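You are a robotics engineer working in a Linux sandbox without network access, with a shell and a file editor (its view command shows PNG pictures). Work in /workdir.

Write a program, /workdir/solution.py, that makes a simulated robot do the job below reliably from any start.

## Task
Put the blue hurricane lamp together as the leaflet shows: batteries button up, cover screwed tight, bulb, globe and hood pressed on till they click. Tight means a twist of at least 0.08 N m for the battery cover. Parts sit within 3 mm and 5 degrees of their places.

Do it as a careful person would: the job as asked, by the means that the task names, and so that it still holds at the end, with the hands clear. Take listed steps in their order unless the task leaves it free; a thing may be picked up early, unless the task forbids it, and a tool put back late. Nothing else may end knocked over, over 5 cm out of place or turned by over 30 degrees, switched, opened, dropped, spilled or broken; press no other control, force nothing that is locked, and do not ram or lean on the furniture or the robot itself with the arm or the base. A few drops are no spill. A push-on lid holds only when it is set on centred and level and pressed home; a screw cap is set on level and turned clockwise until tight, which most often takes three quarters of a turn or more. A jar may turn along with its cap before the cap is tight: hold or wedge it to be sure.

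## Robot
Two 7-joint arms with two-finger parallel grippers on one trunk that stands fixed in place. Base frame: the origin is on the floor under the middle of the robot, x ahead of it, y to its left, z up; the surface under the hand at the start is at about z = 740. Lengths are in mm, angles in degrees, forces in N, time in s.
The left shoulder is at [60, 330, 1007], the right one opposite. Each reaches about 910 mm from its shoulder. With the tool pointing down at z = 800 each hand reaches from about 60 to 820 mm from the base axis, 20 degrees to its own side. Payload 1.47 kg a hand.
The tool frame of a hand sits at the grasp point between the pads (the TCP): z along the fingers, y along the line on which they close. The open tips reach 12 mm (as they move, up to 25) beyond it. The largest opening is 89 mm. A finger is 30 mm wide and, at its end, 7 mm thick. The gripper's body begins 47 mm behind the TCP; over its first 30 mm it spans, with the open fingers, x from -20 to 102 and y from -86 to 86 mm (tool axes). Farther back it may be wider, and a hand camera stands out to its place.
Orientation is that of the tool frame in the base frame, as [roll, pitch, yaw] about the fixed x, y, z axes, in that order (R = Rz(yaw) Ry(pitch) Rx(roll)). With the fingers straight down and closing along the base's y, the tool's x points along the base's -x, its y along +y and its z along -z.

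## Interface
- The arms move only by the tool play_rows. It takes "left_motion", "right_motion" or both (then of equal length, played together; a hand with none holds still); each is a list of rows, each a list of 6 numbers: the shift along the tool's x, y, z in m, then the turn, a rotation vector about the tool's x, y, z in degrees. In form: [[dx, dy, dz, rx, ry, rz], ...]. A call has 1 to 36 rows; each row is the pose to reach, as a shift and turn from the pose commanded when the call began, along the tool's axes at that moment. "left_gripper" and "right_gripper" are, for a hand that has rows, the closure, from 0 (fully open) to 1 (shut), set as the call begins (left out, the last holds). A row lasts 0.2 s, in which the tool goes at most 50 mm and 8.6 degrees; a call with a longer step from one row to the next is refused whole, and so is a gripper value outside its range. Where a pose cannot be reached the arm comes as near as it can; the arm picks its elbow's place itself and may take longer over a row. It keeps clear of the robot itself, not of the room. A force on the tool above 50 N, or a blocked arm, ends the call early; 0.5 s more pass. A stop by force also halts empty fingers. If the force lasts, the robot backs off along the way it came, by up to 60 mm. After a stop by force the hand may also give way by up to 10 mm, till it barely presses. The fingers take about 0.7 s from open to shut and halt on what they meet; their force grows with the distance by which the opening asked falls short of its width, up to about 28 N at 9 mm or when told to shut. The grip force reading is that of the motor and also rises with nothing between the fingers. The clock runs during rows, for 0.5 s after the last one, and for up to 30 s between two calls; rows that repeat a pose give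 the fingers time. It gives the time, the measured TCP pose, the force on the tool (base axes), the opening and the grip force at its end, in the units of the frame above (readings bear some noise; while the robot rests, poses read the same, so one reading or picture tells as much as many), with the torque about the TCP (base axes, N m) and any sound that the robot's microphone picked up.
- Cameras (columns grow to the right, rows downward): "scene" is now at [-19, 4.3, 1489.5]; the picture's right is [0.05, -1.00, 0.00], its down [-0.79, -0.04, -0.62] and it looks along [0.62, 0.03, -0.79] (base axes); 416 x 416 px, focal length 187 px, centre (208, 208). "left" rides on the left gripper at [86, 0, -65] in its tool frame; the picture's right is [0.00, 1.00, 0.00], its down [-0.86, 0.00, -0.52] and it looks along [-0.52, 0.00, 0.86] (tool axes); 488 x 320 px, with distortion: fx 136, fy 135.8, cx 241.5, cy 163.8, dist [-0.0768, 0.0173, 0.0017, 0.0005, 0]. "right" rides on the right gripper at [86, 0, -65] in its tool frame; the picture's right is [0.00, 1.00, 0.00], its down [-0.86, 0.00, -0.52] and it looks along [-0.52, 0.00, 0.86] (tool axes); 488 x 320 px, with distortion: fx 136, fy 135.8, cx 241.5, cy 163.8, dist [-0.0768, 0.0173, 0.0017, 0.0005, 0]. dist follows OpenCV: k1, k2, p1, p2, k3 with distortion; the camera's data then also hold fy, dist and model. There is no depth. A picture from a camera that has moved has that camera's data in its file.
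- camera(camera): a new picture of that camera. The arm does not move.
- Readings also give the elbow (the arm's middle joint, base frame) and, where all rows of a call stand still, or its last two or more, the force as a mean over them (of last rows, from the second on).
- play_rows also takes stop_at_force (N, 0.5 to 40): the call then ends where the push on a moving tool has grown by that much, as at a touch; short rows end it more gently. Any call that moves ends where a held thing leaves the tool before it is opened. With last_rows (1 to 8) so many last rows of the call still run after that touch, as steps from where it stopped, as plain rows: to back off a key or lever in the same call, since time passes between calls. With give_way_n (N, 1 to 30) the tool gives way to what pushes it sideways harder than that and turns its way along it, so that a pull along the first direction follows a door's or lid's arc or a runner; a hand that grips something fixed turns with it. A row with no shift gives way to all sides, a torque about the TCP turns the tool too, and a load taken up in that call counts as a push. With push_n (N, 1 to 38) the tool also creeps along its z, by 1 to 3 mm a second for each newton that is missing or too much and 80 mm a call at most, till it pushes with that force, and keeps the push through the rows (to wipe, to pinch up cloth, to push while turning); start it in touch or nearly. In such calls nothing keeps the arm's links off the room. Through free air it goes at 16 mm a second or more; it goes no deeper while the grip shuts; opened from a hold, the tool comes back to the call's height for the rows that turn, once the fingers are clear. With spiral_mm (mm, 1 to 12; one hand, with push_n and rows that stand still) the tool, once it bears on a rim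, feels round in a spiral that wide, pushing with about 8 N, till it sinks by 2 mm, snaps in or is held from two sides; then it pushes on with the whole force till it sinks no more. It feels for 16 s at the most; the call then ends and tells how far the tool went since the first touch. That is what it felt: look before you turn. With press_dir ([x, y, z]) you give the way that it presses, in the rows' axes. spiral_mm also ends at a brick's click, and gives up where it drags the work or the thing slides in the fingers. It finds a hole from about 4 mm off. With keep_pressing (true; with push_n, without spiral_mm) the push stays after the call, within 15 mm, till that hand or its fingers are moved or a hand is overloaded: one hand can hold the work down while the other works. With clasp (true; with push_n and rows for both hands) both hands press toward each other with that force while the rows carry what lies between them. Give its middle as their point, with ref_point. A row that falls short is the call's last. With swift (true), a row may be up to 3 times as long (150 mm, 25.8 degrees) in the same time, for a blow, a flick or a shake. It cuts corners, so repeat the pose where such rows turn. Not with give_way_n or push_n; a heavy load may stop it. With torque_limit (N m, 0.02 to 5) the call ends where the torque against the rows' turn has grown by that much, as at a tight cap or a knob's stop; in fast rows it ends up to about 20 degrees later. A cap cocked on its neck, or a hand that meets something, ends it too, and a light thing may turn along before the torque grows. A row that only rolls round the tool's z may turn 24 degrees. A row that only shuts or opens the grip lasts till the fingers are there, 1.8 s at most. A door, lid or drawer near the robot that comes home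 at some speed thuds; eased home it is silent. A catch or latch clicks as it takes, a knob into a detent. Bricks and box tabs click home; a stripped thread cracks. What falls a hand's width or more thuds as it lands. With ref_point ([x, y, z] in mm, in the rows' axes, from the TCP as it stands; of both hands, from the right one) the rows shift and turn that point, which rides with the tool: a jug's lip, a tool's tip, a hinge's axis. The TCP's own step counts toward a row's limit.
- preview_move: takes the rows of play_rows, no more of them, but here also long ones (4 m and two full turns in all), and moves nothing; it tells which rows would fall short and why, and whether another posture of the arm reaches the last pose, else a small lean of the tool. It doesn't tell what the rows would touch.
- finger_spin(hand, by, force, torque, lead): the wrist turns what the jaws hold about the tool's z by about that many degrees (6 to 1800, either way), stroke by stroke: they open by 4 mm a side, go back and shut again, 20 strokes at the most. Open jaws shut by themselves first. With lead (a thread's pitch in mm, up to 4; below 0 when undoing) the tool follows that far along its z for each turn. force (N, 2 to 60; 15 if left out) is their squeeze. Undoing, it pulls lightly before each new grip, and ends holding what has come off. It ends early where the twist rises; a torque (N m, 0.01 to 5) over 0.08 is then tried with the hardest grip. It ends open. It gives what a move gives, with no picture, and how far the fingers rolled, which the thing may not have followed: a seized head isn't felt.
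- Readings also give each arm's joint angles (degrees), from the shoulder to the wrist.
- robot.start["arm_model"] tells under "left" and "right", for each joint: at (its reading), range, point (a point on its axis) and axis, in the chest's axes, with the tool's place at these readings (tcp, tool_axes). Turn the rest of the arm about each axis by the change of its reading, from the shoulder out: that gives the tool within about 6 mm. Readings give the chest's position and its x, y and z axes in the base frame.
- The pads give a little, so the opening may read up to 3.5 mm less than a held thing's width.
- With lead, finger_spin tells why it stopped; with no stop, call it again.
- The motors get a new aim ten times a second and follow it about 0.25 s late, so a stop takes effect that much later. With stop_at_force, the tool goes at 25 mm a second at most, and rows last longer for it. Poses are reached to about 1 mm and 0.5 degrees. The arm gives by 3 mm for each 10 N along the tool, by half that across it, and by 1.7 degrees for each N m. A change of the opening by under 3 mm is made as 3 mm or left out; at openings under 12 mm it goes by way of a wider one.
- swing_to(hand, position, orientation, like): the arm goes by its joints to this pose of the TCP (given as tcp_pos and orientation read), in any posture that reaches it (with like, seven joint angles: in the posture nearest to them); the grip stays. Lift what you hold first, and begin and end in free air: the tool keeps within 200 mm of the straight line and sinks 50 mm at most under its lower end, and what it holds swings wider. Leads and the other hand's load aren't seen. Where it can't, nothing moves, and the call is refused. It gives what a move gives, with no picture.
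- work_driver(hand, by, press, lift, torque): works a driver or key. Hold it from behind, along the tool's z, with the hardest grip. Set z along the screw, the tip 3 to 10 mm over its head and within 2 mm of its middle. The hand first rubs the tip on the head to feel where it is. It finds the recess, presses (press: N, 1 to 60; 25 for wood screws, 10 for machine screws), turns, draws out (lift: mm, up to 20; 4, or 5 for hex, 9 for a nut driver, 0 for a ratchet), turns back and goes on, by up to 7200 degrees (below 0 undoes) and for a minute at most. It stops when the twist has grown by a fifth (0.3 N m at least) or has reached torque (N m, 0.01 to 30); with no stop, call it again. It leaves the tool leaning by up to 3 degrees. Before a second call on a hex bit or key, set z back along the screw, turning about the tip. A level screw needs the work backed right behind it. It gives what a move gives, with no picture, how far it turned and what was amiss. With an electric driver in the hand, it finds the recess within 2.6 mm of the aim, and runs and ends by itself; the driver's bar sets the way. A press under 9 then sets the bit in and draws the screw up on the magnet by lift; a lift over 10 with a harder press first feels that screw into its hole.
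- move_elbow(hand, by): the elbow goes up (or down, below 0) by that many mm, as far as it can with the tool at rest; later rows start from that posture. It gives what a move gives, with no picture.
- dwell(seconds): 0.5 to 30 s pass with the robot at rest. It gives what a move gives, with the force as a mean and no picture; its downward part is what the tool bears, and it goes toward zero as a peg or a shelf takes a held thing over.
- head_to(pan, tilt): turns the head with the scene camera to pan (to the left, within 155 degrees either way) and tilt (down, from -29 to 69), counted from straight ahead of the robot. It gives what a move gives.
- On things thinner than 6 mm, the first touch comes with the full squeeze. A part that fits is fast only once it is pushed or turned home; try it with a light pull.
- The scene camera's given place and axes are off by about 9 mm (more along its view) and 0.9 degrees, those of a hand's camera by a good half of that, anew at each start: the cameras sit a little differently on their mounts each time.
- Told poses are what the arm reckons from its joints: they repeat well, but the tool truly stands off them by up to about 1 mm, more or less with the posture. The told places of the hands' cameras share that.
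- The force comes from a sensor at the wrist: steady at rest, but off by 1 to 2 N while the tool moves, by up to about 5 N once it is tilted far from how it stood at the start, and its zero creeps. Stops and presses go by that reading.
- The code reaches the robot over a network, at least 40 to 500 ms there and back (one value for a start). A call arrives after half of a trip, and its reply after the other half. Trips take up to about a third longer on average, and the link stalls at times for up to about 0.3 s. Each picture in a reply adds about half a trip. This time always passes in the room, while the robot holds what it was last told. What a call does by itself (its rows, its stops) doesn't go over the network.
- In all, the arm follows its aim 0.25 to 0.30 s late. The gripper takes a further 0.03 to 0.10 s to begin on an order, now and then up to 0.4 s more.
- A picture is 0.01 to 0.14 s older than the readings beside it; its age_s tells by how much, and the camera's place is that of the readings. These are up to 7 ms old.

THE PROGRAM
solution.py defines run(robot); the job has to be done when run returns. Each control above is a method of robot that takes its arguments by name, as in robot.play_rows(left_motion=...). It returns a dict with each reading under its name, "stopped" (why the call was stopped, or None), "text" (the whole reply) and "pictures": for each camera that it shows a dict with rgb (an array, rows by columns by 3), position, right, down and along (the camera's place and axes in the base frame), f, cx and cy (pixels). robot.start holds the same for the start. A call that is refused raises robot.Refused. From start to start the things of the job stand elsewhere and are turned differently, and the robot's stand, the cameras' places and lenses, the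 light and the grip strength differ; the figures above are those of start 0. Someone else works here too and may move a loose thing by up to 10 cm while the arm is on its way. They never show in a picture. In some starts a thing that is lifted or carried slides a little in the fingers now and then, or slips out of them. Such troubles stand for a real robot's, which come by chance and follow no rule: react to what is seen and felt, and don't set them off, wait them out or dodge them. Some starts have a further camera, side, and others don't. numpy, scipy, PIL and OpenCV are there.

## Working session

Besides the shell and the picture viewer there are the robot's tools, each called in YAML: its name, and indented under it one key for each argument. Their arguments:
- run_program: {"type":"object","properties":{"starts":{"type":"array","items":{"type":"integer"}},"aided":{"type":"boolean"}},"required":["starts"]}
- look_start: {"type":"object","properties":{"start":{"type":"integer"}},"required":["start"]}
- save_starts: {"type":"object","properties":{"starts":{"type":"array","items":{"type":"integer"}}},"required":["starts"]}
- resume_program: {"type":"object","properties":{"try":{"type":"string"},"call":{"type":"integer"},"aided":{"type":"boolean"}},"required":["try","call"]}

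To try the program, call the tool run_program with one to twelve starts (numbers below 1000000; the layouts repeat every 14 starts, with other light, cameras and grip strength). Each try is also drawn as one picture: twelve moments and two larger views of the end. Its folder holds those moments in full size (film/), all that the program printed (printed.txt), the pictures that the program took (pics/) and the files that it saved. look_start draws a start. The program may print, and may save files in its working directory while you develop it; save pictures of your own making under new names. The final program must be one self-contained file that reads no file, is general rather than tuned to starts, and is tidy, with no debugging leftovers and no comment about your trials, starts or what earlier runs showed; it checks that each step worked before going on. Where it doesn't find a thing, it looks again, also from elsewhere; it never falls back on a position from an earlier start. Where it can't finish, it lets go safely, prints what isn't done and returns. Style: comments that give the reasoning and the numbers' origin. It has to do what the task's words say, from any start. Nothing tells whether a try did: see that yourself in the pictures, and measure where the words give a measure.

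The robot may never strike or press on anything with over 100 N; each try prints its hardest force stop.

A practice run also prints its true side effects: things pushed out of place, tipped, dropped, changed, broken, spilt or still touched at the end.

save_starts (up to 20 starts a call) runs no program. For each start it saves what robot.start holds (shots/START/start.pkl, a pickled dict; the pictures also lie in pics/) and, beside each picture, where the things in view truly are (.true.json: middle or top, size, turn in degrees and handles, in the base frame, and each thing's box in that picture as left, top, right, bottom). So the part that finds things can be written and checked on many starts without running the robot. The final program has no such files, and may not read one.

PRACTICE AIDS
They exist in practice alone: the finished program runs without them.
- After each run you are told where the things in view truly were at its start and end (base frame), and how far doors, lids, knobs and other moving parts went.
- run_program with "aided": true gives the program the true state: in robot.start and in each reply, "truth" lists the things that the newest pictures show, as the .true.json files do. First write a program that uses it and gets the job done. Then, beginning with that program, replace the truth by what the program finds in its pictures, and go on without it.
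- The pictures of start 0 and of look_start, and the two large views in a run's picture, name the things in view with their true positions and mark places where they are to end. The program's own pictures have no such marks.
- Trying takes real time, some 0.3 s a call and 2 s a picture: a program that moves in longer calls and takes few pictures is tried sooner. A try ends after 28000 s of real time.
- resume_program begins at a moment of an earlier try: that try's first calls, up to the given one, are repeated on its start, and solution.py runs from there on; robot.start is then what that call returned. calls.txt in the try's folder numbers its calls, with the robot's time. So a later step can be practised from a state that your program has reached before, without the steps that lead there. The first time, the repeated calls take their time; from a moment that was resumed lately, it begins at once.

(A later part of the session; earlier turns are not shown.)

```bash
cd /workdir && cat src/p1_model.py src/p2_vision.py
```

```text
import contextlib
import functools
import itertools
from collections import Counter, namedtuple

import cv2
import numpy as np
from scipy import ndimage
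from scipy.spatial.transform import Rotation

# ------------------------------------------------------------------------------ poses

TABLE = 740.0
UP = np.array([0.0, 0.0, 1.0])


def unit(v):
    v = np.asarray(v, float)
    return v / np.maximum(np.linalg.norm(v, axis=-1, keepdims=True), 1e-12)


def spin(degrees):
    """The rotation matrix of a rotation vector."""
    return Rotation.from_rotvec(np.array(degrees, float), degrees=True).as_matrix()


def rotvec(matrix):
    return Rotation.from_matrix(matrix).as_rotvec(degrees=True)


def pose(position, rotation=np.eye(3)):
    result = np.eye(4)
    result[:3, :3], result[:3, 3] = rotation, position
    return result


def inverse(frame):
    return pose(-frame[:3, :3].T @ frame[:3, 3], frame[:3, :3].T)


def carry(frame, points):
    return np.asarray(points, float) @ frame[:3, :3].T + frame[:3, 3]


def shifted(frame, by):
    """The frame moved along the base's axes."""
    return pose(frame[:3, 3] + by, frame[:3, :3])


def bearing(v):
    return np.degrees(np.arctan2(v[1], v[0]))


def wrap(degrees):
    return (degrees + 180) % 360 - 180


def lean(axis):
    """How far a direction is from straight up, in degrees."""
    return np.degrees(np.arccos(np.clip(axis[2], -1, 1)))


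# ------------------------------------------------------------------------------ the parts

WOOD, BLUE, DARK, BLACK, YELLOW, PALE, UNKNOWN = range(7)


class Shape:
    """A body made of turned pieces. A piece is the (x, y) of its axis and a profile of
    (radius, height, material from here to the next point), from the foot up. Holes are
    (x, y, radius, height) in flat faces; rests are (tilt, headings to try) on a table."""

    def __init__(self, name, colour, rests, pieces, holes=()):
        self.name, self.colour, self.rests, self.holes = name, colour, rests, holes
        self.pieces = [(at, np.array(profile, float)) for at, profile in pieces]
        self.cones = np.array([(*at, *a[:2], *b[:2], a[2]) for at, profile in self.pieces
                               for a, b in zip(profile, profile[1:])])
        self.radius = self.cones[:, 2].max()
        self.height = self.cones[:, 3].max()
        ring = np.exp(2j * np.pi * np.arange(16) / 16)
        self.hull = np.array([(x + r * q.real, y + r * q.imag, z)
                              for x, y, r, z in self.cones[:, :4] for q in ring])

    def joined(self, other, at):
        """This shape with another one standing on it, foot at the given place."""
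        added = [(at[:2], profile + (0, at[2], 0)) for _, profile in other.pieces]
        return Shape(self.name, self.colour, self.rests, self.pieces + added, self.holes)

    def cast(self, eye, rays):
        """Range to, and material of, the first surface along each ray (inf for a miss)."""
        x, y, r0, z0, r1, z1, material = self.cones.T
        x, y = eye[0] - x, eye[1] - y
        dx, dy, dz = rays.T[..., None]
        flat = z0 == z1
        slope = (r1 - r0) / np.where(flat, 1, z1 - z0)
        r_eye = r0 + slope * (eye[2] - z0)
        a = dx * dx + dy * dy - (slope * dz) ** 2
        b = x * dx + y * dy - r_eye * slope * dz
        with np.errstate(invalid="ignore", divide="ignore"):
            t = (z0 - eye[2]) / dz
            r = np.hypot(x + t * dx, y + t * dy)
            hit = flat & (t > 0) & ((r - r0) * (r - r1) <= 0)
            for hx, hy, hr, hz in self.holes:
                hit &= (z0 != hz) | (np.hypot(eye[0] - hx + t * dx, eye[1] - hy + t * dy) > hr)
            first = np.where(hit, t, np.inf)
            root = np.sqrt(b * b - a * (x * x + y * y - r_eye * r_eye))
            for t in ((-b - root) / a, (-b + root) / a):
                z = eye[2] + t * dz
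                hit = ~flat & (t > 0) & (t < first) & ((z - z0) * (z - z1) <= 0)
                first = np.where(hit, t, first)
        return first.min(1), material[first.argmin(1)].astype(int)

    def outline(self, eye, step):
        """Points and tangents of the contours and changes of material seen from the eye."""
        found = []
        for (x, y), profile in self.pieces:
            r, z, material = profile.T
            dr, dz = np.diff(r), np.diff(z)
            toward = np.arctan2(eye[1] - y, eye[0] - x)
            # Stretch k faces the eye at an angle where across[k] cos(angle - toward) > along[k].
            across = dz * np.hypot(eye[0] - x, eye[1] - y)
            along = dr * (eye[2] - z[:-1]) + dz * r[:-1]
            for k in range(len(r)):
                angle = np.linspace(0, 2 * np.pi, int(2 * np.pi * r[k] / step), endpoint=False)
                if 0 < k < len(r) - 1:
                    below, above = (across[j] * np.cos(angle - toward) > along[j]
                                    for j in (k - 1, k))
                    angle = angle[(below != above) | below & (material[k] != material[k - 1])]
                c, s, o = np.cos(angle), np.sin(angle), 0 * angle
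                found.append([x + r[k] * c, y + r[k] * s, z[k] + o, -s, c, o])
                if k < len(r) - 1 and abs(along[k]) < abs(across[k]):
                    count = round(np.hypot(dr[k], dz[k]) / step)
                    t = (np.arange(count) + 0.5) / max(count, 1)
                    for side in (-1, 1):
                        angle = toward + side * np.arccos(along[k] / across[k])
                        c, s, o, radius = np.cos(angle), np.sin(angle), 0 * t, r[k] + t * dr[k]
                        found.append([x + radius * c, y + radius * s, z[k] + t * dz[k],
                                      dr[k] * c + o, dr[k] * s + o, dz[k] + o])
        found = np.hstack(found).T
        return found[:, :3], unit(found[:, 3:])


def turned(name, colour, tilts, profile):
    rests = [(tilt, range(0, 360, 15) if tilt % 180 else [0]) for tilt in tilts]
    return Shape(name, colour, rests, [((0, 0), profile)])


# The parts' profiles in mm, measured in calibrated close-up pictures of them.
WELLS = [np.array([21.9 * np.cos(a), 21.9 * np.sin(a), 7.0]) for a in np.radians([0, 120, 240])]
BASE = Shape("base", BLUE, [(0, range(0, 360, 15))],
             [((0, 0), [(0, 0, BLUE), (55, 0, BLUE), (55, 11, BLUE), (48.8, 28, BLUE),
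                        (42.4, 28, DARK), (42.4, 40, DARK), (0, 40, DARK)])]
             + [(well[:2], [(17, 40, BLACK), (17, 7, BLACK), (6.2, 7, PALE), (0, 7, PALE)])
                for well in WELLS],
             holes=[(*well[:2], 17, 40) for well in WELLS])
BATTERY = turned("battery", YELLOW, (0, 90, 180), [
    (0, 0, UNKNOWN), (16.4, 0, YELLOW), (16.4, 40, DARK), (16.4, 57.5, PALE), (15.5, 59.5, PALE),
    (0, 59.5, PALE)])
COVER = turned("cover", BLUE, (0,), [
    (0, 0, BLUE), (47.9, 0, BLUE), (47.1, 39, BLUE), (43, 43, BLUE), (33.8, 43, BLUE),
    (33.8, 50, PALE), (30.5, 50, BLUE), (30.5, 43, BLUE), (15.1, 43, DARK), (15.1, 66, DARK),
    (6.2, 66, BLACK), (6.2, 54, BLACK), (0, 54, BLACK)])
BULB = turned("bulb", PALE, (88, 0), [
    (0, 0, PALE), (5, 0, PALE), (5, 11.5, PALE), (10.6, 11.5, PALE), (10.6, 25, PALE),
    (11.6, 35.5, PALE), (9.1, 45.5, PALE), (3.2, 50, PALE), (0, 51, PALE)])
GLOBE = turned("globe", PALE, (90, 0, 180), [
    (26.5, 0, DARK), (29, 0, DARK), (29, 14.4, PALE), (29, 85, PALE), (26.5, 85, PALE),
    (26.5, 0, PALE)])
HOOD = turned("hood", BLUE, (0,), [
    (0, 0, BLUE), (41.8, 0, BLUE), (41.8, 7, BLUE), (35.3, 12, BLUE), (28.3, 16, BLUE),
    (20.5, 20, BLUE), (14.5, 22, DARK), (14.5, 41, DARK), (16.7, 41, DARK), (16.7, 43.5, DARK),
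    (8, 47, DARK), (0, 47, DARK)])


class Part:
    """A shape at a pose in the base frame: origin at its foot, z along its axis."""

    def __init__(self, shape, frame):
        self.shape, self.frame = shape, frame

    @classmethod
    def resting(cls, shape, place, heading, tilt):
        """On the table with its middle over the place, leaning toward the heading."""
        rotation = spin(UP * heading) @ spin([0, tilt, 0])
        foot = np.append(place[:2], 0) - rotation[:, 2] * shape.height / 2
        foot[2] = TABLE - (shape.hull @ rotation[2]).min()
        return cls(shape, pose(foot, rotation))

    @property
    def axis(self):
        return self.frame[:3, 2]

    @property
    def middle(self):
        return carry(self.frame, [0, 0, self.shape.height / 2])

    @property
    def hull(self):
        return carry(self.frame, self.shape.hull)

    def cast(self, eye, rays):
        return self.shape.cast(carry(inverse(self.frame), eye), rays @ self.frame[:3, :3])


# ------------------------------------------------------------------------------ the hand

FULL_OPENING = 88.8


def fingertip(width):
    """How far the tips reach beyond the TCP: they swing on 55 mm links, 12 mm when open."""
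    return np.sqrt(55 ** 2 - (35.5 - (FULL_OPENING - width) / 2) ** 2) - 30


def hand_boxes(width):
    """Boxes (low corner, high corner) in the tool frame that hold the hand; the camera last."""
    tip, face = fingertip(width), width / 2
    finger = np.array([[(-15, face, tip - 15), (15, face + 7, tip)],
                       [(-15, face, tip - 45), (15, face + 13, tip - 15)],
                       [(-16, face, tip - 60), (16, face + 22, tip - 38)],
                       [(-17, face, tip - 70), (17, face + 35, tip - 50)],
                       [(-18, 0, -90), (18, face + 43, tip - 64)]])
    body = [[(-36, -50, -160), (36, 50, -47)], [(-45, -45, -290), (45, 45, -160)],
            [(30, -16, -120), (104, 16, -60)]]
    return np.concatenate([finger, np.sort(finger * (1, -1, 1), axis=1), body])


@functools.cache
def hand_points(width):
    """Points on the faces of those boxes, at most 8 mm apart."""
    points = []
    for low, high in hand_boxes(width):
        axes = [np.linspace(a, b, int((b - a) // 8) + 2) for a, b in zip(low, high)]
        grid = np.stack(np.meshgrid(*axes), -1).reshape(-1, 3)
        points.append(grid[((grid == low) | (grid == high)).any(1)])
    return np.vstack(points)


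# ------------------------------------------------------------------------------ pictures

# A tone is (brightness, blue against red, green against both) on a log scale, so that
# exposure and colour cast drop out of any difference between two tones.
TONE_AXES = np.array([[0.2, 0.2, 0.2], [-1.0, 0.0, 1.0], [-1.0, 2.0, -1.0]], np.float32)
# Each material's usual tone less that of the table's wood, in the order of their numbers.
TONES = np.array([[0, 0, 0], [-0.3, 1.4, 0.05], [-0.45, 0.6, -0.05], [-1.1, 0.7, -0.05],
                  [-0.35, -1.2, 1.15], [0.3, 0.6, 0], [0, 0, 0]])
Edges = namedtuple("Edges", "points pixels normals contrast")


class View:
    """One picture from a hand camera. mount is the hand's estimate of how its camera sits
    off the told place: a shift (mm) and a turn (degrees) in the camera's axes."""

    def __init__(self, picture, tool, width, mount):
        axes = np.transpose([picture[key] for key in ("right", "down", "along")])
        self.told = pose(picture["position"], spin(rotvec(axes)))
        self.tool, self.width, self.mount = tool, width, mount
        self.focal = np.array([picture["f"], picture.get("fy", picture["f"])])
        self.centre = np.array([picture["cx"], picture["cy"]])
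        self.lens = np.array(picture.get("dist", [0] * 5), float)
        self.colour = cv2.GaussianBlur(picture["rgb"].astype(np.float32), (0, 0), 0.6)
        self.size = np.array(self.colour.shape[1::-1])
        self.mask_hand()
        # The offset tames the grain of near-black pixels.
        self.tone = np.log(self.colour + 0.06 * np.median(self.colour) + 1) @ TONE_AXES.T
        # Wood is the reddish tone that fills most of the table's middle, in front of the robot.
        middle = np.mgrid[250:800:10, -100:500:10, TABLE:TABLE + 1].reshape(3, -1).T
        pixels = self.project(middle)
        steep = unit(middle - self.frame[:3, 3])[:, 2] < -0.4
        wood = self.nearest(self.tone, pixels[self.shows(middle, pixels) & steep])
        if (wood[:, 1] < -0.3).sum() < 30:
            wood = self.tone.reshape(-1, 3)
        self.tone -= np.median(wood[wood[:, 1] <= max(-0.3, wood[:, 1].min())], axis=0)

    @property
    def frame(self):
        return self.told @ pose(self.mount[:3], spin(self.mount[3:]))

    def mask_hand(self):
        """Works out, for each pixel, the range at which the hand itself gets in the way."""
        columns, rows = self.size // 2
        pixels = (np.mgrid[:rows, :columns][::-1].reshape(2, -1).T * 2 + 0.5 - self.centre)
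        flat = cv2.undistortPoints((pixels / self.focal)[:, None], np.eye(3), self.lens)[:, 0]
        camera = inverse(self.tool) @ self.frame
        rays = unit(np.c_[flat, np.ones(len(flat))]) @ camera[:3, :3].T + 1e-9
        free = np.full(len(rays), np.inf)
        for box in hand_boxes(self.width)[:-1]:
            low, high = ((corner - camera[:3, 3]) / rays for corner in box)
            near, far = np.minimum(low, high).max(1), np.maximum(low, high).min(1)
            free = np.where((0 < near) & (near < far), np.minimum(free, near), free)
        free = ndimage.minimum_filter(free.reshape(rows, columns), 3)
        self.free = free.repeat(2, 0).repeat(2, 1)

    def cover(self, parts):
        """The pixels that the parts take up, with a fringe."""
        covered = np.zeros(self.size[::-1], np.uint8)
        for part in parts:
            corners = self.project(part.hull).astype(np.int32)
            cv2.fillConvexPoly(covered, cv2.convexHull(corners), 1)
        return cv2.dilate(covered, np.ones((7, 7), np.uint8)) > 0

    def project(self, points):
        frame = self.frame
        local = (points - frame[:3, 3]) @ frame[:3, :3]
        # The picture's corners lie about 3 out; clipping keeps the lens polynomial sane.
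        x, y = np.clip(local[..., :2] / np.maximum(local[..., 2:], 1e-3), -4, 4).T
        k1, k2, p1, p2, k3 = self.lens
        r2 = x * x + y * y
        gain = 1 + r2 * (k1 + r2 * (k2 + r2 * k3))
        return np.array([x * gain + 2 * p1 * x * y + p2 * (r2 + 2 * x * x),
                         y * gain + 2 * p2 * x * y + p1 * (r2 + 2 * y * y)]).T * self.focal + self.centre

    def shows(self, points, pixels):
        """Which points are in the picture and not behind the hand."""
        inside = ((pixels > 3) & (pixels < self.size - 4)).all(-1)
        ranges = np.linalg.norm(points - self.frame[:3, 3], axis=-1)
        return inside & (ranges < self.nearest(self.free, pixels))

    def nearest(self, image, pixels):
        index = np.clip(np.rint(pixels), 0, self.size - 1).astype(int)
        return image[index[..., 1], index[..., 0]]

    def smooth(self, image, pixels):
        return cv2.remap(image, pixels.astype(np.float32), None, cv2.INTER_CUBIC,
                         borderMode=cv2.BORDER_REPLICATE)

    def gradients(self, edges):
        """How many pixels each edge point moves along its normal per mm along x, y and z."""
        moved = self.project(edges.points + 0.1 * np.eye(3)[:, None]) - edges.pixels
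        return (moved * edges.normals).sum(-1).T / 0.1

    def edges(self, part, others=()):
        """The edges that the part should show, and the change of tone across each."""
        eye = self.frame[:3, 3]
        per_pixel = np.linalg.norm(eye - part.middle) / self.focal[0]
        points, tangents = part.shape.outline(carry(inverse(part.frame), eye), 2.5 * per_pixel)
        points, tangents = carry(part.frame, points), tangents @ part.frame[:3, :3].T
        pixels = self.project(points)
        keep = self.shows(points, pixels)
        points, tangents, pixels = points[keep], tangents[keep], pixels[keep]
        normals = unit(self.project(points + 0.1 * tangents) - pixels)[:, ::-1] * (1, -1)
        # Three rays per point: at it, and a pixel and a half to either side.
        sight = points - eye
        aside = unit(np.cross(tangents, sight))
        rate = ((self.project(points + 0.1 * aside) - pixels) * normals).sum(1) / 0.1
        aside *= 1.5 / np.where(abs(rate) < 1e-3, 1e-3, rate)[:, None]
        rays = unit(np.vstack([sight, sight - aside, sight + aside]))
        ranges, material = part.cast(eye, rays)
        own = np.isfinite(ranges)
        # A ray that misses ends on the table, unless it runs nearly level or meets the hand.
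        hand = self.nearest(self.free, np.vstack([pixels + k * normals for k in (0, -1.5, 1.5)]))
        material[~own] = np.where((rays[:, 2] < -0.3) & np.isinf(hand), WOOD, UNKNOWN)[~own]
        for other in others:
            offset = other.middle - eye
            if other is part or not (np.linalg.norm(np.cross(rays, offset), axis=1)
                                     < np.hypot(other.shape.radius, other.shape.height / 2)).any():
                continue
            other_ranges, other_material = other.cast(eye, rays)
            nearer = other_ranges < ranges
            ranges[nearer], material[nearer] = other_ranges[nearer], other_material[nearer]
            own[nearer] = False
        _, before, after = material.reshape(3, -1)
        keep = ((ranges[:len(points)] > np.linalg.norm(sight, axis=1) - 2.5)
                & (before != after) & own.reshape(3, -1)[1:].any(0))
        known = (before != UNKNOWN) & (after != UNKNOWN)
        contrast = unit(TONES[after] - TONES[before]) * known[:, None]
        return Edges(points[keep], pixels[keep], normals[keep], contrast[keep])

    def likeness(self, edges, pixels):
        """From -1 to 1: is there an edge of the expected kind at these pixels (edge, try, 2)?"""
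        across = 1.5 * edges.normals[:, None]
        change = self.nearest(self.tone, pixels + across) - self.nearest(self.tone, pixels - across)
        size = np.linalg.norm(change, axis=-1)
        along = np.where(edges.contrast.any(1)[:, None],
                         (change * edges.contrast[:, None]).sum(-1), 0.6 * size)
        return along / np.hypot(size, 0.2)

    def scan(self, edges, shifts):
        """The edges' mean likeness with their part moved by each of the shifts."""
        edges = Edges(*(field[::len(field) // 50 + 1] for field in edges))
        pixels = self.project(edges.points[:, None] + shifts.reshape(-1, 3))
        scores = self.likeness(edges, pixels).sum(0) / (len(edges.points) + 5)
        return scores.reshape(shifts.shape[:-1])

    def match(self, edges, reach):
        """Each edge's true place along its normal, within reach pixels, and a weight."""
        steps = np.arange(-reach - 1, reach + 1.1, 0.5)
        pixels = edges.pixels[:, None] + steps[:, None] * edges.normals[:, None]
        colours = self.smooth(self.colour, pixels)
        slope = np.linalg.norm(colours[:, 2:] - colours[:, :-2], axis=2)
        left, middle, right = slope[:, :-2], slope[:, 1:-1], slope[:, 2:]
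        steps = steps[2:-2]
        merit = (np.maximum(self.likeness(edges, pixels[:, 2:-2]), 0)
                 * ((middle >= left) & (middle > right)) * middle / (middle + 4))
        best = np.arange(len(merit)), (merit * np.exp(-(steps / reach) ** 2)).argmax(1)
        bend = np.minimum(left[best] - 2 * middle[best] + right[best], -1e-6)
        peak = np.clip((left[best] - right[best]) / bend / 2, -1, 1)
        return steps[best[1]] + 0.5 * peak, merit[best]


# ------------------------------------------------------------------------------ fitting

# How freely a fit may shift (mm) and turn (degrees) things: a part that rests on the table
# (base axes), a camera on its mount (the task gives 5 mm, more along the view, and half a
# degree), and each single picture (the arm stands up to 1 mm off its told pose).
ON_TABLE = np.array([30, 30, 0.02, 0.01, 0.01, 30])
MOUNT_PLAY = np.array([5, 5, 10, 0.8, 0.8, 0.8])
PICTURE_PLAY = np.array([0.7, 0.7, 0.7, 0.1, 0.1, 0.1])
EDGE_NOISE = 0.6  # pixels


def fit(views, parts, others=(), reaches=(6, 4, 3, 2, 2), play=None, mounts=(),
        mount_play=MOUNT_PLAY):
    """Moves the parts, and the given camera mounts, until the edges that they should show
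    lie on the pictures' edges (Gauss-Newton; one round per reach, in pixels, of the search
    for those edges). play maps a part to (axes, its freedom in these axes)."""
    anchors = [(part.middle, part.frame[:3, :3].copy()) for part in parts]
    first_mounts = [mount.copy() for mount in mounts]
    size = 6 * (len(parts) + len(mounts))
    blocks = [slice(i, i + 6) for i in range(0, size, 6)]
    for reach in reaches:
        # The normal equations; the last column holds their right-hand side.
        system = np.zeros((size, size + 1))
        for view in views:
            axes, eye = view.frame[:3, :3], view.frame[:3, 3]
            own = np.diag(np.r_[np.zeros(size + 1), PICTURE_PLAY ** -2])
            for part, block in zip(parts, blocks):
                edges = view.edges(part, [*parts, *others])
                if len(edges.points) < 6:
                    continue
                miss, merit = view.match(edges, reach)
                shift = view.gradients(edges)
                rows = np.zeros((len(miss), size + 7))
                rows[:, size] = miss
                rows[:, block] = np.c_[shift, np.radians(np.cross(edges.points - part.middle, shift))]
                rows[:, -6:] = -np.c_[shift @ axes,
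                                      np.radians(np.cross(edges.points - eye, shift)) @ axes]
                for mount, mount_block in zip(mounts, blocks[len(parts):]):
                    rows[:, mount_block] = rows[:, -6:] * (mount is view.mount)
                weight = merit / (1 + (3 * miss / reach) ** 2) / EDGE_NOISE ** 2
                own += rows.T @ (rows * weight[:, None])
            # The picture's own pose error (the last six unknowns) is eliminated here.
            system += own[:size, :-6] - own[:size, -6:] @ np.linalg.solve(own[-6:, -6:], own[-6:, :-6])
        for part, block, (middle, rotation) in zip(parts, blocks, anchors):
            axes, freedom = (play or {}).get(part, (np.eye(3), ON_TABLE))
            axes = np.kron(np.eye(2), axes) / freedom
            strayed = np.r_[part.middle - middle, rotvec(part.frame[:3, :3] @ rotation.T)]
            system[block, block] += axes @ axes.T
            system[block, size] -= axes @ axes.T @ strayed
        for mount, block, first in zip(mounts, blocks[len(parts):], first_mounts):
            system[block, block] += np.diag(mount_play ** -2.0)
            system[block, size] -= (mount - first) / mount_play ** 2
        steps = np.linalg.solve(system[:, :size], system[:, size]).reshape(-1, 6)
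        for part, step in zip(parts, steps):
            middle = part.middle
            part.frame = pose(middle + step[:3], spin(step[3:])) @ pose(-middle) @ part.frame
        for mount, step in zip(mounts, steps[len(parts):]):
            mount += step


def agreement(views, part, others=()):
    """How much of the part's outline the pictures bear out (0 where they hardly show it)."""
    scores = [np.zeros(8)]
    for view in views:
        edges = view.edges(part, others)
        scores.append(view.likeness(edges, edges.pixels[:, None])[:, 0])
    return np.concatenate(scores).mean()
```

```bash
cd /workdir && cat src/p3_search.py
```

```text
# ------------------------------------------------------------------------------ searching

# The table as a grid of cells, as far as the arms can reach.
CELL = 4.0
CORNER = np.array([150.0, -450.0])
CELLS = np.moveaxis(np.mgrid[:225, :300], 0, -1) * CELL + CORNER
# A part that is there scores an agreement of 0.6 to 0.9, a look-alike under 0.45.
BORNE_OUT = 0.5
SHIFTS = np.moveaxis(np.mgrid[-15:16:2.5, -15:16:2.5, :1], 0, -1)[:, :, 0]


def cell_of(points):
    """The index into the grid of the cell under each point."""
    index = np.rint((points[..., :2] - CORNER) / CELL).astype(int)
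    return tuple(np.moveaxis(np.clip(index, 0, np.array(CELLS.shape[:2]) - 1), -1, 0))


def tones_at(views, places, height, known=()):
    """Each view's tone at this height over the places; NaN where it has no fair sight of them."""
    points = np.insert(places, 2, TABLE + height, axis=-1)
    tones = []
    for view in views:
        pixels, eye = view.project(points), view.frame[:3, 3]
        fair = (view.shows(points, pixels) & ~view.nearest(view.cover(known), pixels)
                & (unit(points - eye)[..., 2] < -0.35))
        tones.append(np.where(fair[..., None], view.nearest(view.tone, pixels), np.nan))
    return np.array(tones)


def seeds(views, shape, height, known, area):
    """Places where the views agree on a blob of about the shape's size and colour."""
    tones = tones_at(views, CELLS, height, known)
    bright, blue, green = np.moveaxis(tones, -1, 0)
    coloured = {BLUE: (blue > 0.9) & (bright < 0.15), YELLOW: green > 0.5,
                PALE: (blue > 0.35) & (bright > -0.05)}[shape.colour]
    seen = np.isfinite(blue).sum(0) + 0.5
    solid, coloured = ((blue > 0.35) | (green > 0.5)).sum(0) / seen, coloured.sum(0) / seen

    def blur(image, radii):
        return cv2.GaussianBlur(image, (0, 0), radii * shape.radius / CELL)

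    merit = (blur(solid, 0.5) - blur(solid, 1.5)) * blur(coloured, 1) * area
    peaks = (merit == ndimage.maximum_filter(merit, 7)) & (merit > 0.003)
    return CELLS[peaks][np.argsort(-merit[peaks])[:6]]


def guesses(views, shape, known=(), area=True, slack=0):
    """Ways that the shape may rest in the views, the likeliest first. Each view may put it
    up to slack mm apart, for cameras whose mounts aren't known yet."""
    found = []
    for tilt, headings in shape.rests:
        height = min(Part.resting(shape, CORNER, 0, tilt).middle[2] - TABLE, 25)
        for place in seeds(views, shape, height, known, area):
            middle = np.append(place, TABLE + height)
            near = sorted((view for view in views if view.shows(middle, view.project(middle))),
                          key=lambda view: np.linalg.norm(view.frame[:3, 3] - middle))[:4]
            scores = np.zeros((len(headings), *SHIFTS.shape[:2]))
            for view, (k, heading) in itertools.product(near, enumerate(headings)):
                score = view.scan(view.edges(Part.resting(shape, place, heading, tilt)), SHIFTS)
                scores[k] += ndimage.maximum_filter(score, 1 + 2 * round(slack / 2.5)) / len(near)
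            # Slack makes a plateau of the best score; smoothing picks the middle of it.
            scores += 0.1 * ndimage.uniform_filter(scores, (1, 5, 5))
            k, i, j = np.unravel_index(scores.argmax(), scores.shape)
            found.append((scores.max(),
                          Part.resting(shape, place + SHIFTS[i, j, :2], headings[k], tilt)))
    return [part for _, part in sorted(found, key=lambda entry: -entry[0])]


def apart(part, others):
    return all(np.linalg.norm((part.middle - other.middle)[:2])
               > 0.8 * (part.shape.radius + other.shape.radius) for other in others)


def find(views, shape, count, known, area=True, earlier=()):
    """Up to count parts of this shape that the views bear out, besides the known parts.
    Where such parts were seen earlier in the job is worth a try as well."""
    tried = guesses(views, shape, known, area)[:count + 3]
    tried += [Part(shape, part.frame) for part in earlier if part.shape is shape]
    for part in tried:
        fit(views, [part], known, reaches=(4, 3, 2))
    found = []
    for score, part in sorted(((agreement(views, part, known), part) for part in tried),
                              key=lambda entry: -entry[0]):
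        if score > BORNE_OUT and len(found) < count and apart(part, [*known, *found]):
            found.append(part)
    return found


def nudge(view, part, others, shifts):
    """Moves the part by the shift at which the view shows it best; near ones are favoured."""
    shifts = shifts.reshape(-1, 3)
    scores = view.scan(view.edges(part, others), shifts) - 0.01 * np.linalg.norm(shifts, axis=1)
    part.frame = shifted(part.frame, shifts[scores.argmax()])


def oddness(views, places, height, known=()):
    """How far from wood the places look: the lower quartile over the views, which ignores
    glare and whatever merely hides a place from some side. NaN where nothing is seen."""
    _, blue, green = np.moveaxis(tones_at(views, places, height, known), -1, 0)
    odd = np.sort(np.maximum(blue, green - 0.2), axis=0)
    return np.take_along_axis(odd, np.isfinite(odd).sum(0)[None] // 4, 0)[0]


def table_top(views):
    """The table's cells. Its edges run along the base's axes; the floor is bluer by 0.3."""
    wood = oddness(views, CELLS, 0) < 0.17
    near = (350 < CELLS[:, 0, 0]) & (CELLS[:, 0, 0] < 700)
    table = np.zeros(wood.shape, bool)
    columns = longest_run(wood[near].mean(0) > 0.25)
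    table[longest_run(wood[:, columns].mean(1) > 0.25), columns] = True
    return table


def longest_run(flags):
    labels, _ = ndimage.label(ndimage.median_filter(flags, 9))
    runs = ndimage.find_objects(labels) or [(slice(0, 0),)]
    return max(runs, key=lambda run: run[0].stop - run[0].start)[0]


def survey_relief(views, table, known):
    """The height of whatever stands on the table besides the known parts, cell by cell."""
    level = ndimage.median_filter(np.nan_to_num(oddness(views, CELLS, 5, known)), 3)
    # Low things of wood, like a holder, stand out only against the table right round them.
    things = table & ((level > 0.35) | (level - ndimage.grey_opening(level, 19) > 0.13))
    things = ndimage.binary_opening(things, np.ones((3, 3)))
    # A thing goes up for as long as the views see no wood past it.
    relief, standing = np.where(things, 20.0, 0), np.ones(things.sum(), bool)
    for height in range(20, 300, 20):
        standing &= oddness(views, CELLS[things], height, known) > 0.35
        relief[things] += 20 * standing
    # What is this tall is the leaflet. Its face leans back by 31 degrees, taken here as 25.
    face = 20 + np.cumsum(relief > 150, axis=0) * CELL / np.tan(np.radians(25))
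    return TABLE + np.where(relief > 150, np.minimum(relief, face), relief)


class Terrain:
    """What the hand has to keep clear of, as a map of heights."""

    def __init__(self, relief, parts):
        heights = relief.copy()
        for part in parts:
            near = np.linalg.norm(CELLS - part.middle[:2], axis=-1) < 70
            eye = part.middle + 5000 * UP
            rays = unit(np.insert(CELLS[near], 2, part.middle[2], axis=1) - eye)
            heights[near] = np.maximum(heights[near], eye[2] + part.cast(eye, rays)[0] * rays[:, 2])
        # Widened by 4, 8, 16 and 28 mm: from the least room that will do to room for travel.
        self.levels = [cv2.dilate(heights, cv2.getStructuringElement(cv2.MORPH_ELLIPSE, (size, size)))
                       for size in (3, 5, 9, 15)]

    def crowding(self, points):
        """The cost of putting a body's points there: 0 with room all round, inf with none."""
        cells = cell_of(points)
        for level, cost in zip(self.levels, (np.inf, 6, 2, 1)):
            if (points[:, 2] < level[cells] + 1).any():
                return cost
        return 0

    def lift(self, points):
        """How far a body's points must rise to travel: 20 mm over all that is known, and
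        over the height of a loose part (66 mm) that someone may have put in the way."""
        floor = np.maximum(self.levels[-1][cell_of(points)] + 20, TABLE + 75)
        return (floor - points[:, 2]).max()
```

```bash
cd /workdir && cat src/p4_arm.py src/p5_plan.py
```

```text
# ------------------------------------------------------------------------------ the arms

DOWN = np.diag([1.0, -1.0, -1.0])
GIVE = 0.6  # mm per N by which a blocked tool lags behind its aim, as measured


class Setback(Exception):
    """A step went otherwise than planned: look again and retry."""


def facing(place, camera, tilt=(0, 0, 0)):
    """A tool pose with the fingers down and the camera at this bearing, then tilted."""
    return pose(place, spin(tilt) @ spin(UP * camera) @ DOWN)


def between(start, end, step, turn):
    """Poses along the straight way from start to end, at most step mm and turn degrees apart."""
    shift, rotation = end[:3, 3] - start[:3, 3], rotvec(end[:3, :3] @ start[:3, :3].T)
    count = int(max(np.linalg.norm(shift) / step, np.linalg.norm(rotation) / turn)) + 1
    return [pose(start[:3, 3] + share * shift, spin(share * rotation) @ start[:3, :3])
            for share in np.arange(1, count + 1) / count]


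class Arm:
    """One arm. Moves are reckoned from the measured pose, so no error builds up."""

    def __init__(self, robot, hand):
        self.robot, self.hand, self.readings = robot, hand, dict(robot.start)
        self.side = 1 if hand == "left" else -1
        self.shoulder = np.array([60, 330 * self.side, 1007])
        # High up on its own side of the work, which lies a little left of the robot's middle.
        self.home = facing([380, 75 + 405 * self.side, 1090], -90 * self.side)
        self.mount = np.zeros(6)
        self.grip = None

    def read(self, name):
        return np.array(self.readings[f"{self.hand}_{name}"], float)

    @property
    def tool(self):
        turn = Rotation.from_euler("xyz", self.read("orientation"), degrees=True)
        return pose(self.read("tcp_pos"), turn.as_matrix())

    @property
    def load(self):
        return Part(self.grip.shape, self.tool @ self.grip.held)

    def call(self, control, **arguments):
        reply = getattr(self.robot, control)(**arguments)
        self.readings.update(reply)
        return reply

    def look(self):
        picture = self.call("camera", camera=self.hand)["pictures"][self.hand]
        return View(picture, self.tool, float(self.read("width")), self.mount)

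    # ---- reach

    def wrist(self, tool):
        """From the shoulder to where the last joint's axis passes the one before it."""
        return tool[:3, 3] - 247 * tool[:3, 2] - self.shoulder

    def attitude(self, tool):
        """The tool's tilt from straight down (a rotation vector) and its twist, which is 0
        with the camera facing away from the shoulder, in the middle of the last joint's range."""
        tilt = unit(np.cross(-UP, tool[:3, 2])) * lean(-tool[:3, 2])
        return tilt, wrap(bearing(spin(-tilt) @ tool[:3, 0]) - bearing(self.wrist(tool)))

    def strain(self, tool):
        """A cost that grows toward the limits of the arm, inf beyond them. By the arm's model
        the sixth joint lies 76 mm off the tool's axis and at most 649 mm from the shoulder."""
        wrist, slope = self.wrist(tool), lean(-tool[:3, 2])
        stretch = np.hypot(wrist @ tool[:3, 2], np.linalg.norm(np.cross(wrist, tool[:3, 2])) - 76)
        if stretch > 640 or slope > 65:
            return np.inf
        twist = abs(self.attitude(tool)[1])
        return ((stretch - 450) / 150) ** 4 + (twist / 120) ** 4 + (slope / 50) ** 2 \
            if twist < 155 else np.inf

    def route(self, start, goal, terrain, body):
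        """The corners of a way to the goal, high enough for the body (points in the tool
        frame). Tilt and twist change evenly, so the wrist never winds through its limit."""
        (tilt0, twist0), (tilt1, twist1) = self.attitude(start), self.attitude(goal)
        way = []
        count = int(abs(twist1 - twist0) / 45 + np.linalg.norm(goal[:3, 3] - start[:3, 3]) / 200)
        for share in np.linspace(0, 1, count + 2):
            place = start[:3, 3] + share * (goal[:3, 3] - start[:3, 3])
            tilt = tilt0 + share * (tilt1 - tilt0)
            outward = bearing(self.wrist(facing(place, 0, tilt)))
            way.append(facing(place, outward + twist0 + share * (twist1 - twist0), tilt))
        lifts = [(terrain.lift(carry(tool, body)), tool[2, 3])
                 for a, b in zip(way, way[1:]) for tool in [a, *between(a, b, 20, 8)]]
        floor = max([height + lift for lift, height in lifts if lift > 0], default=0)
        return [shifted(tool, UP * max(floor - tool[2, 3], 0)) for tool in way] + [goal]

    def rows(self, poses):
        here = inverse(self.tool)
        return {f"{self.hand}_motion": [[*(step[:3, 3] / 1000).tolist(), *rotvec(step[:3, :3]).tolist()]
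                                        for step in (here @ tool for tool in poses)]}

    def can_follow(self, corners):
        try:
            return "every row is in reach" in self.robot.preview_move(**self.rows(corners))["text"]
        except self.robot.Refused:
            return False

    # ---- moves

    def play(self, poses, **options):
        """Plays the poses as rows; tells why they were stopped, if they were."""
        reply = self.call("play_rows", **self.rows(poses), **options)
        if self.grip and self.read("width") < self.grip.width - 6:
            name, self.grip = self.grip.shape.name, None
            raise Setback(f"the {name} has slipped out of the {self.hand} hand")
        return reply["stopped"]

    def follow(self, corners):
        """Through free air, in steps well under a row's limits of 50 mm and 8.6 degrees."""
        poses = [tool for a, b in zip([self.tool, *corners], corners) for tool in between(a, b, 35, 7)]
        for first in range(0, len(poses), 30):
            stretch = poses[first:first + 30]
            stopped = self.play(between(self.tool, stretch[0], 40, 8) + stretch[1:] + stretch[-1:])
            if stopped or np.linalg.norm(self.tool[:3, 3] - stretch[-1][:3, 3]) > 12:
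                raise Setback(f"the {self.hand} arm fell short ({stopped or 'out of reach'})")

    def feel(self, goal, step=5, force=5):
        """Moves toward the goal no farther than to a touch; tells whether there was one."""
        poses = between(self.tool, goal, step, 4)
        return any(self.play(poses[first:first + 30], stop_at_force=force)
                   for first in range(0, len(poses), 30))

    def lower(self, goal):
        """Feels down to the goal till the load rests on something; a graze stops it only once."""
        for _ in range(4):
            height = self.tool[2, 3]
            if not self.feel(goal, step=2, force=4) or height - self.tool[2, 3] < 0.6:
                break

    def feel_round(self, push):
        """From a touch, feels for the seat in a spiral and presses straight down into it."""
        self.play([self.tool] * 2, push_n=push, spiral_mm=4, press_dir=(-self.tool[2, :3]).tolist())

    def rise(self, height):
        self.play(between(self.tool, shifted(self.tool, UP * height), 15, 7))

    def bearing_force(self):
        """The upward force on the tool at rest. Only its changes in one posture are reliable."""
        self.play([self.tool] * 2)
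        return self.read("mean force")[2]

    def ease(self, free):
        """Takes the push off the work, given what the sensor read in free air; otherwise the
        hand would spring down as it opens."""
        self.rise(GIVE * np.clip(self.bearing_force() - free, 0, 30))

    def set_opening(self, width):
        self.grip = None
        self.play([self.tool], **{f"{self.hand}_gripper": 1 - width / FULL_OPENING})

    def reset_posture(self):
        """At home, brings the elbow back up: long rows leave it wherever they happen to."""
        angles = Rotation.from_matrix(self.home[:3, :3]).as_euler("xyz", degrees=True)
        for raised in (0, 20, 40):
            try:
                return self.call("swing_to", hand=self.hand, orientation=angles.tolist(),
                                 position=(self.home[:3, 3] + UP * raised).tolist(),
                                 like=[0, 0, 0, 110, 0, 70, -90])
            except self.robot.Refused:
                continue


# ------------------------------------------------------------------------------ grips

# held is the part's frame in the tool frame, with its x on the side where the pads have
# their bulk; width is the opening on the part, opening that on the way there.
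Grip = namedtuple("Grip", "shape held width opening")


def pinches(shape, width, opening, slant, height, x, inset, by_the_ends=False):
    """The two grips, with the camera on either side, in which the tool is slanted from the
    part's axis and that axis, at this height, passes the pads at x and inset from the tips."""
    rotation = spin([0, slant, 0]) @ DOWN @ spin([90 * by_the_ends, 0, 0])
    held = pose([x, 0, fingertip(width) - inset] - height * rotation[:, 2], rotation)
    return [Grip(shape, pose([0, 0, 0], spin(UP * turn)) @ held, width, opening) for turn in (0, 180)]


def from_above(shape, width, opening, tips, slants=(0,), aside=0):
    """With the lowest corner of the 30 mm wide pads at tips over the part's foot."""
    return [grip for slant in slants for angle in [np.radians(slant)]
            for grip in pinches(shape, width, opening, slant,
                                tips + 12 * np.cos(angle) + 15 * np.sin(angle), -aside, 12)]


def from_the_side(shape, width, opening, depth, heights, by_the_ends=False):
    """With the pads' foremost corner at depth beyond the axis; heights maps slants to where
    they pinch. By the ends, the fingers close along the axis instead of across it."""
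    grips = []
    for slant, height in heights.items():
        sine, cosine = np.sin(np.radians(slant)), np.cos(np.radians(slant))
        # The more the tool leans, the nearer the pinch comes to that corner.
        x = -12 * cosine
        inset = (depth - (15 - abs(x)) * abs(cosine)) / sine
        grips += pinches(shape, width, opening, slant, height, x, inset, by_the_ends)
    return grips


# seat: the height of the part's foot over the lamp's when it is home; rim: that at which it
# lands if it misses. grips serve to put it on; spares only to move or turn it on the table.
# A lying part is taken at a slant of 50 degrees, so that the hand leans by 40 degrees on the
# table and by 50 over the lamp, and needs no second grip to stand it up.
Step = namedtuple("Step", "shape seat rim grips spares")
# The wells leave 5 mm between batteries, so the fingers pass the others 4 mm farther out.
BATTERY_IN = Step(BATTERY, 7, 40, from_above(BATTERY, 32.8, 48, 40, aside=4),
                  from_above(BATTERY, 32.8, 48, 30, [25])
                  + from_the_side(BATTERY, 32.8, 48, 13, {50: 45, 70: 30, 90: 30, 110: 30, 130: 15}))
# The cover is too wide for the hand: it is held by its socket, over the ring round that.
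COVER_ON = Step(COVER, 30, 40, from_above(COVER, 31, 48, 52), from_above(COVER, 31, 48, 51, [20]))
BULB_ON = Step(BULB, 84.5, 96,
               from_the_side(BULB, 22.5, 40, 9, {50: 36}) + from_above(BULB, 22.5, 40, 24),
               from_the_side(BULB, 22.5, 40, 9, dict.fromkeys([70, 90, 110, 130], 34))
               + from_the_side(BULB, 22, 40, 9, dict.fromkeys([50, 70, 90, 110, 130], 20))
               + from_the_side(BULB, 51, 66, 9, dict.fromkeys(range(60, 121, 15), 25.5), True))
GLOBE_ON = Step(GLOBE, 73.5, 80,
                from_the_side(GLOBE, 58, 78, 16, {50: 59}) + from_above(GLOBE, 58, 78, 52, [0, 20]),
                from_the_side(GLOBE, 58, 78, 16, {70: 45, 90: 42, 110: 40, 130: 26}))
HOOD_ON = Step(HOOD, 151, 158, from_above(HOOD, 33.4, 50, 24, [0, 25]), [])
LEAFLET = [BATTERY_IN] * 3 + [COVER_ON, BULB_ON, GLOBE_ON, HOOD_ON]


def turns(frame):
    """A round part's frame in all its equivalent turns about its axis."""
    return [frame @ pose([0, 0, 0], spin(UP * angle)) for angle in range(0, 360, 15)]


def body(grip):
    """The hand with a part in it, as points in the tool frame."""
    return np.vstack([hand_points(grip.width), carry(grip.held, grip.shape.hull)])


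def above(tool, terrain, points):
    """The tool raised straight up until the points are free to travel."""
    return shifted(tool, UP * max(terrain.lift(carry(tool, points)), 0))


# ------------------------------------------------------------------------------ planning

# One way to have the hand at a part: its cost, the part's frame and the tool's pose.
Hold = namedtuple("Hold", "cost frame tool")
Errand = namedtuple("Errand", "cost arm part grip pick put")


def holds(arm, grip, frames, terrain):
    """The cheapest ways for the arm to hold a part at one of these frames."""
    hand = np.vstack([hand_points(grip.width), hand_points(grip.opening)])
    found = []
    for frame in frames:
        tool = frame @ inverse(grip.held)
        cost = arm.strain(tool)
        if cost < np.inf:
            cost = max(cost, arm.strain(shifted(tool, 70 * UP))) + terrain.crowding(carry(tool, hand))
            found.append(Hold(cost, frame, tool))
    return sorted((hold for hold in found if hold.cost < np.inf), key=lambda hold: hold.cost)


def feasible(arm, stops, terrain):
    """Whether the robot itself says that the arm can go down to each (tool pose, body) in
    turn, and on a little, since the last look shifts a pose by some millimetres."""
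    corners = [arm.tool]
    for tool, points in stops:
        hover = shifted(tool, UP * max(terrain.lift(carry(tool, points)), 70))
        outward = 5 * unit(arm.wrist(tool) * (1, 1, 0))
        corners += arm.route(corners[-1], hover, terrain, points) + [shifted(tool, outward), hover]
    return arm.can_follow(corners[1:])
```

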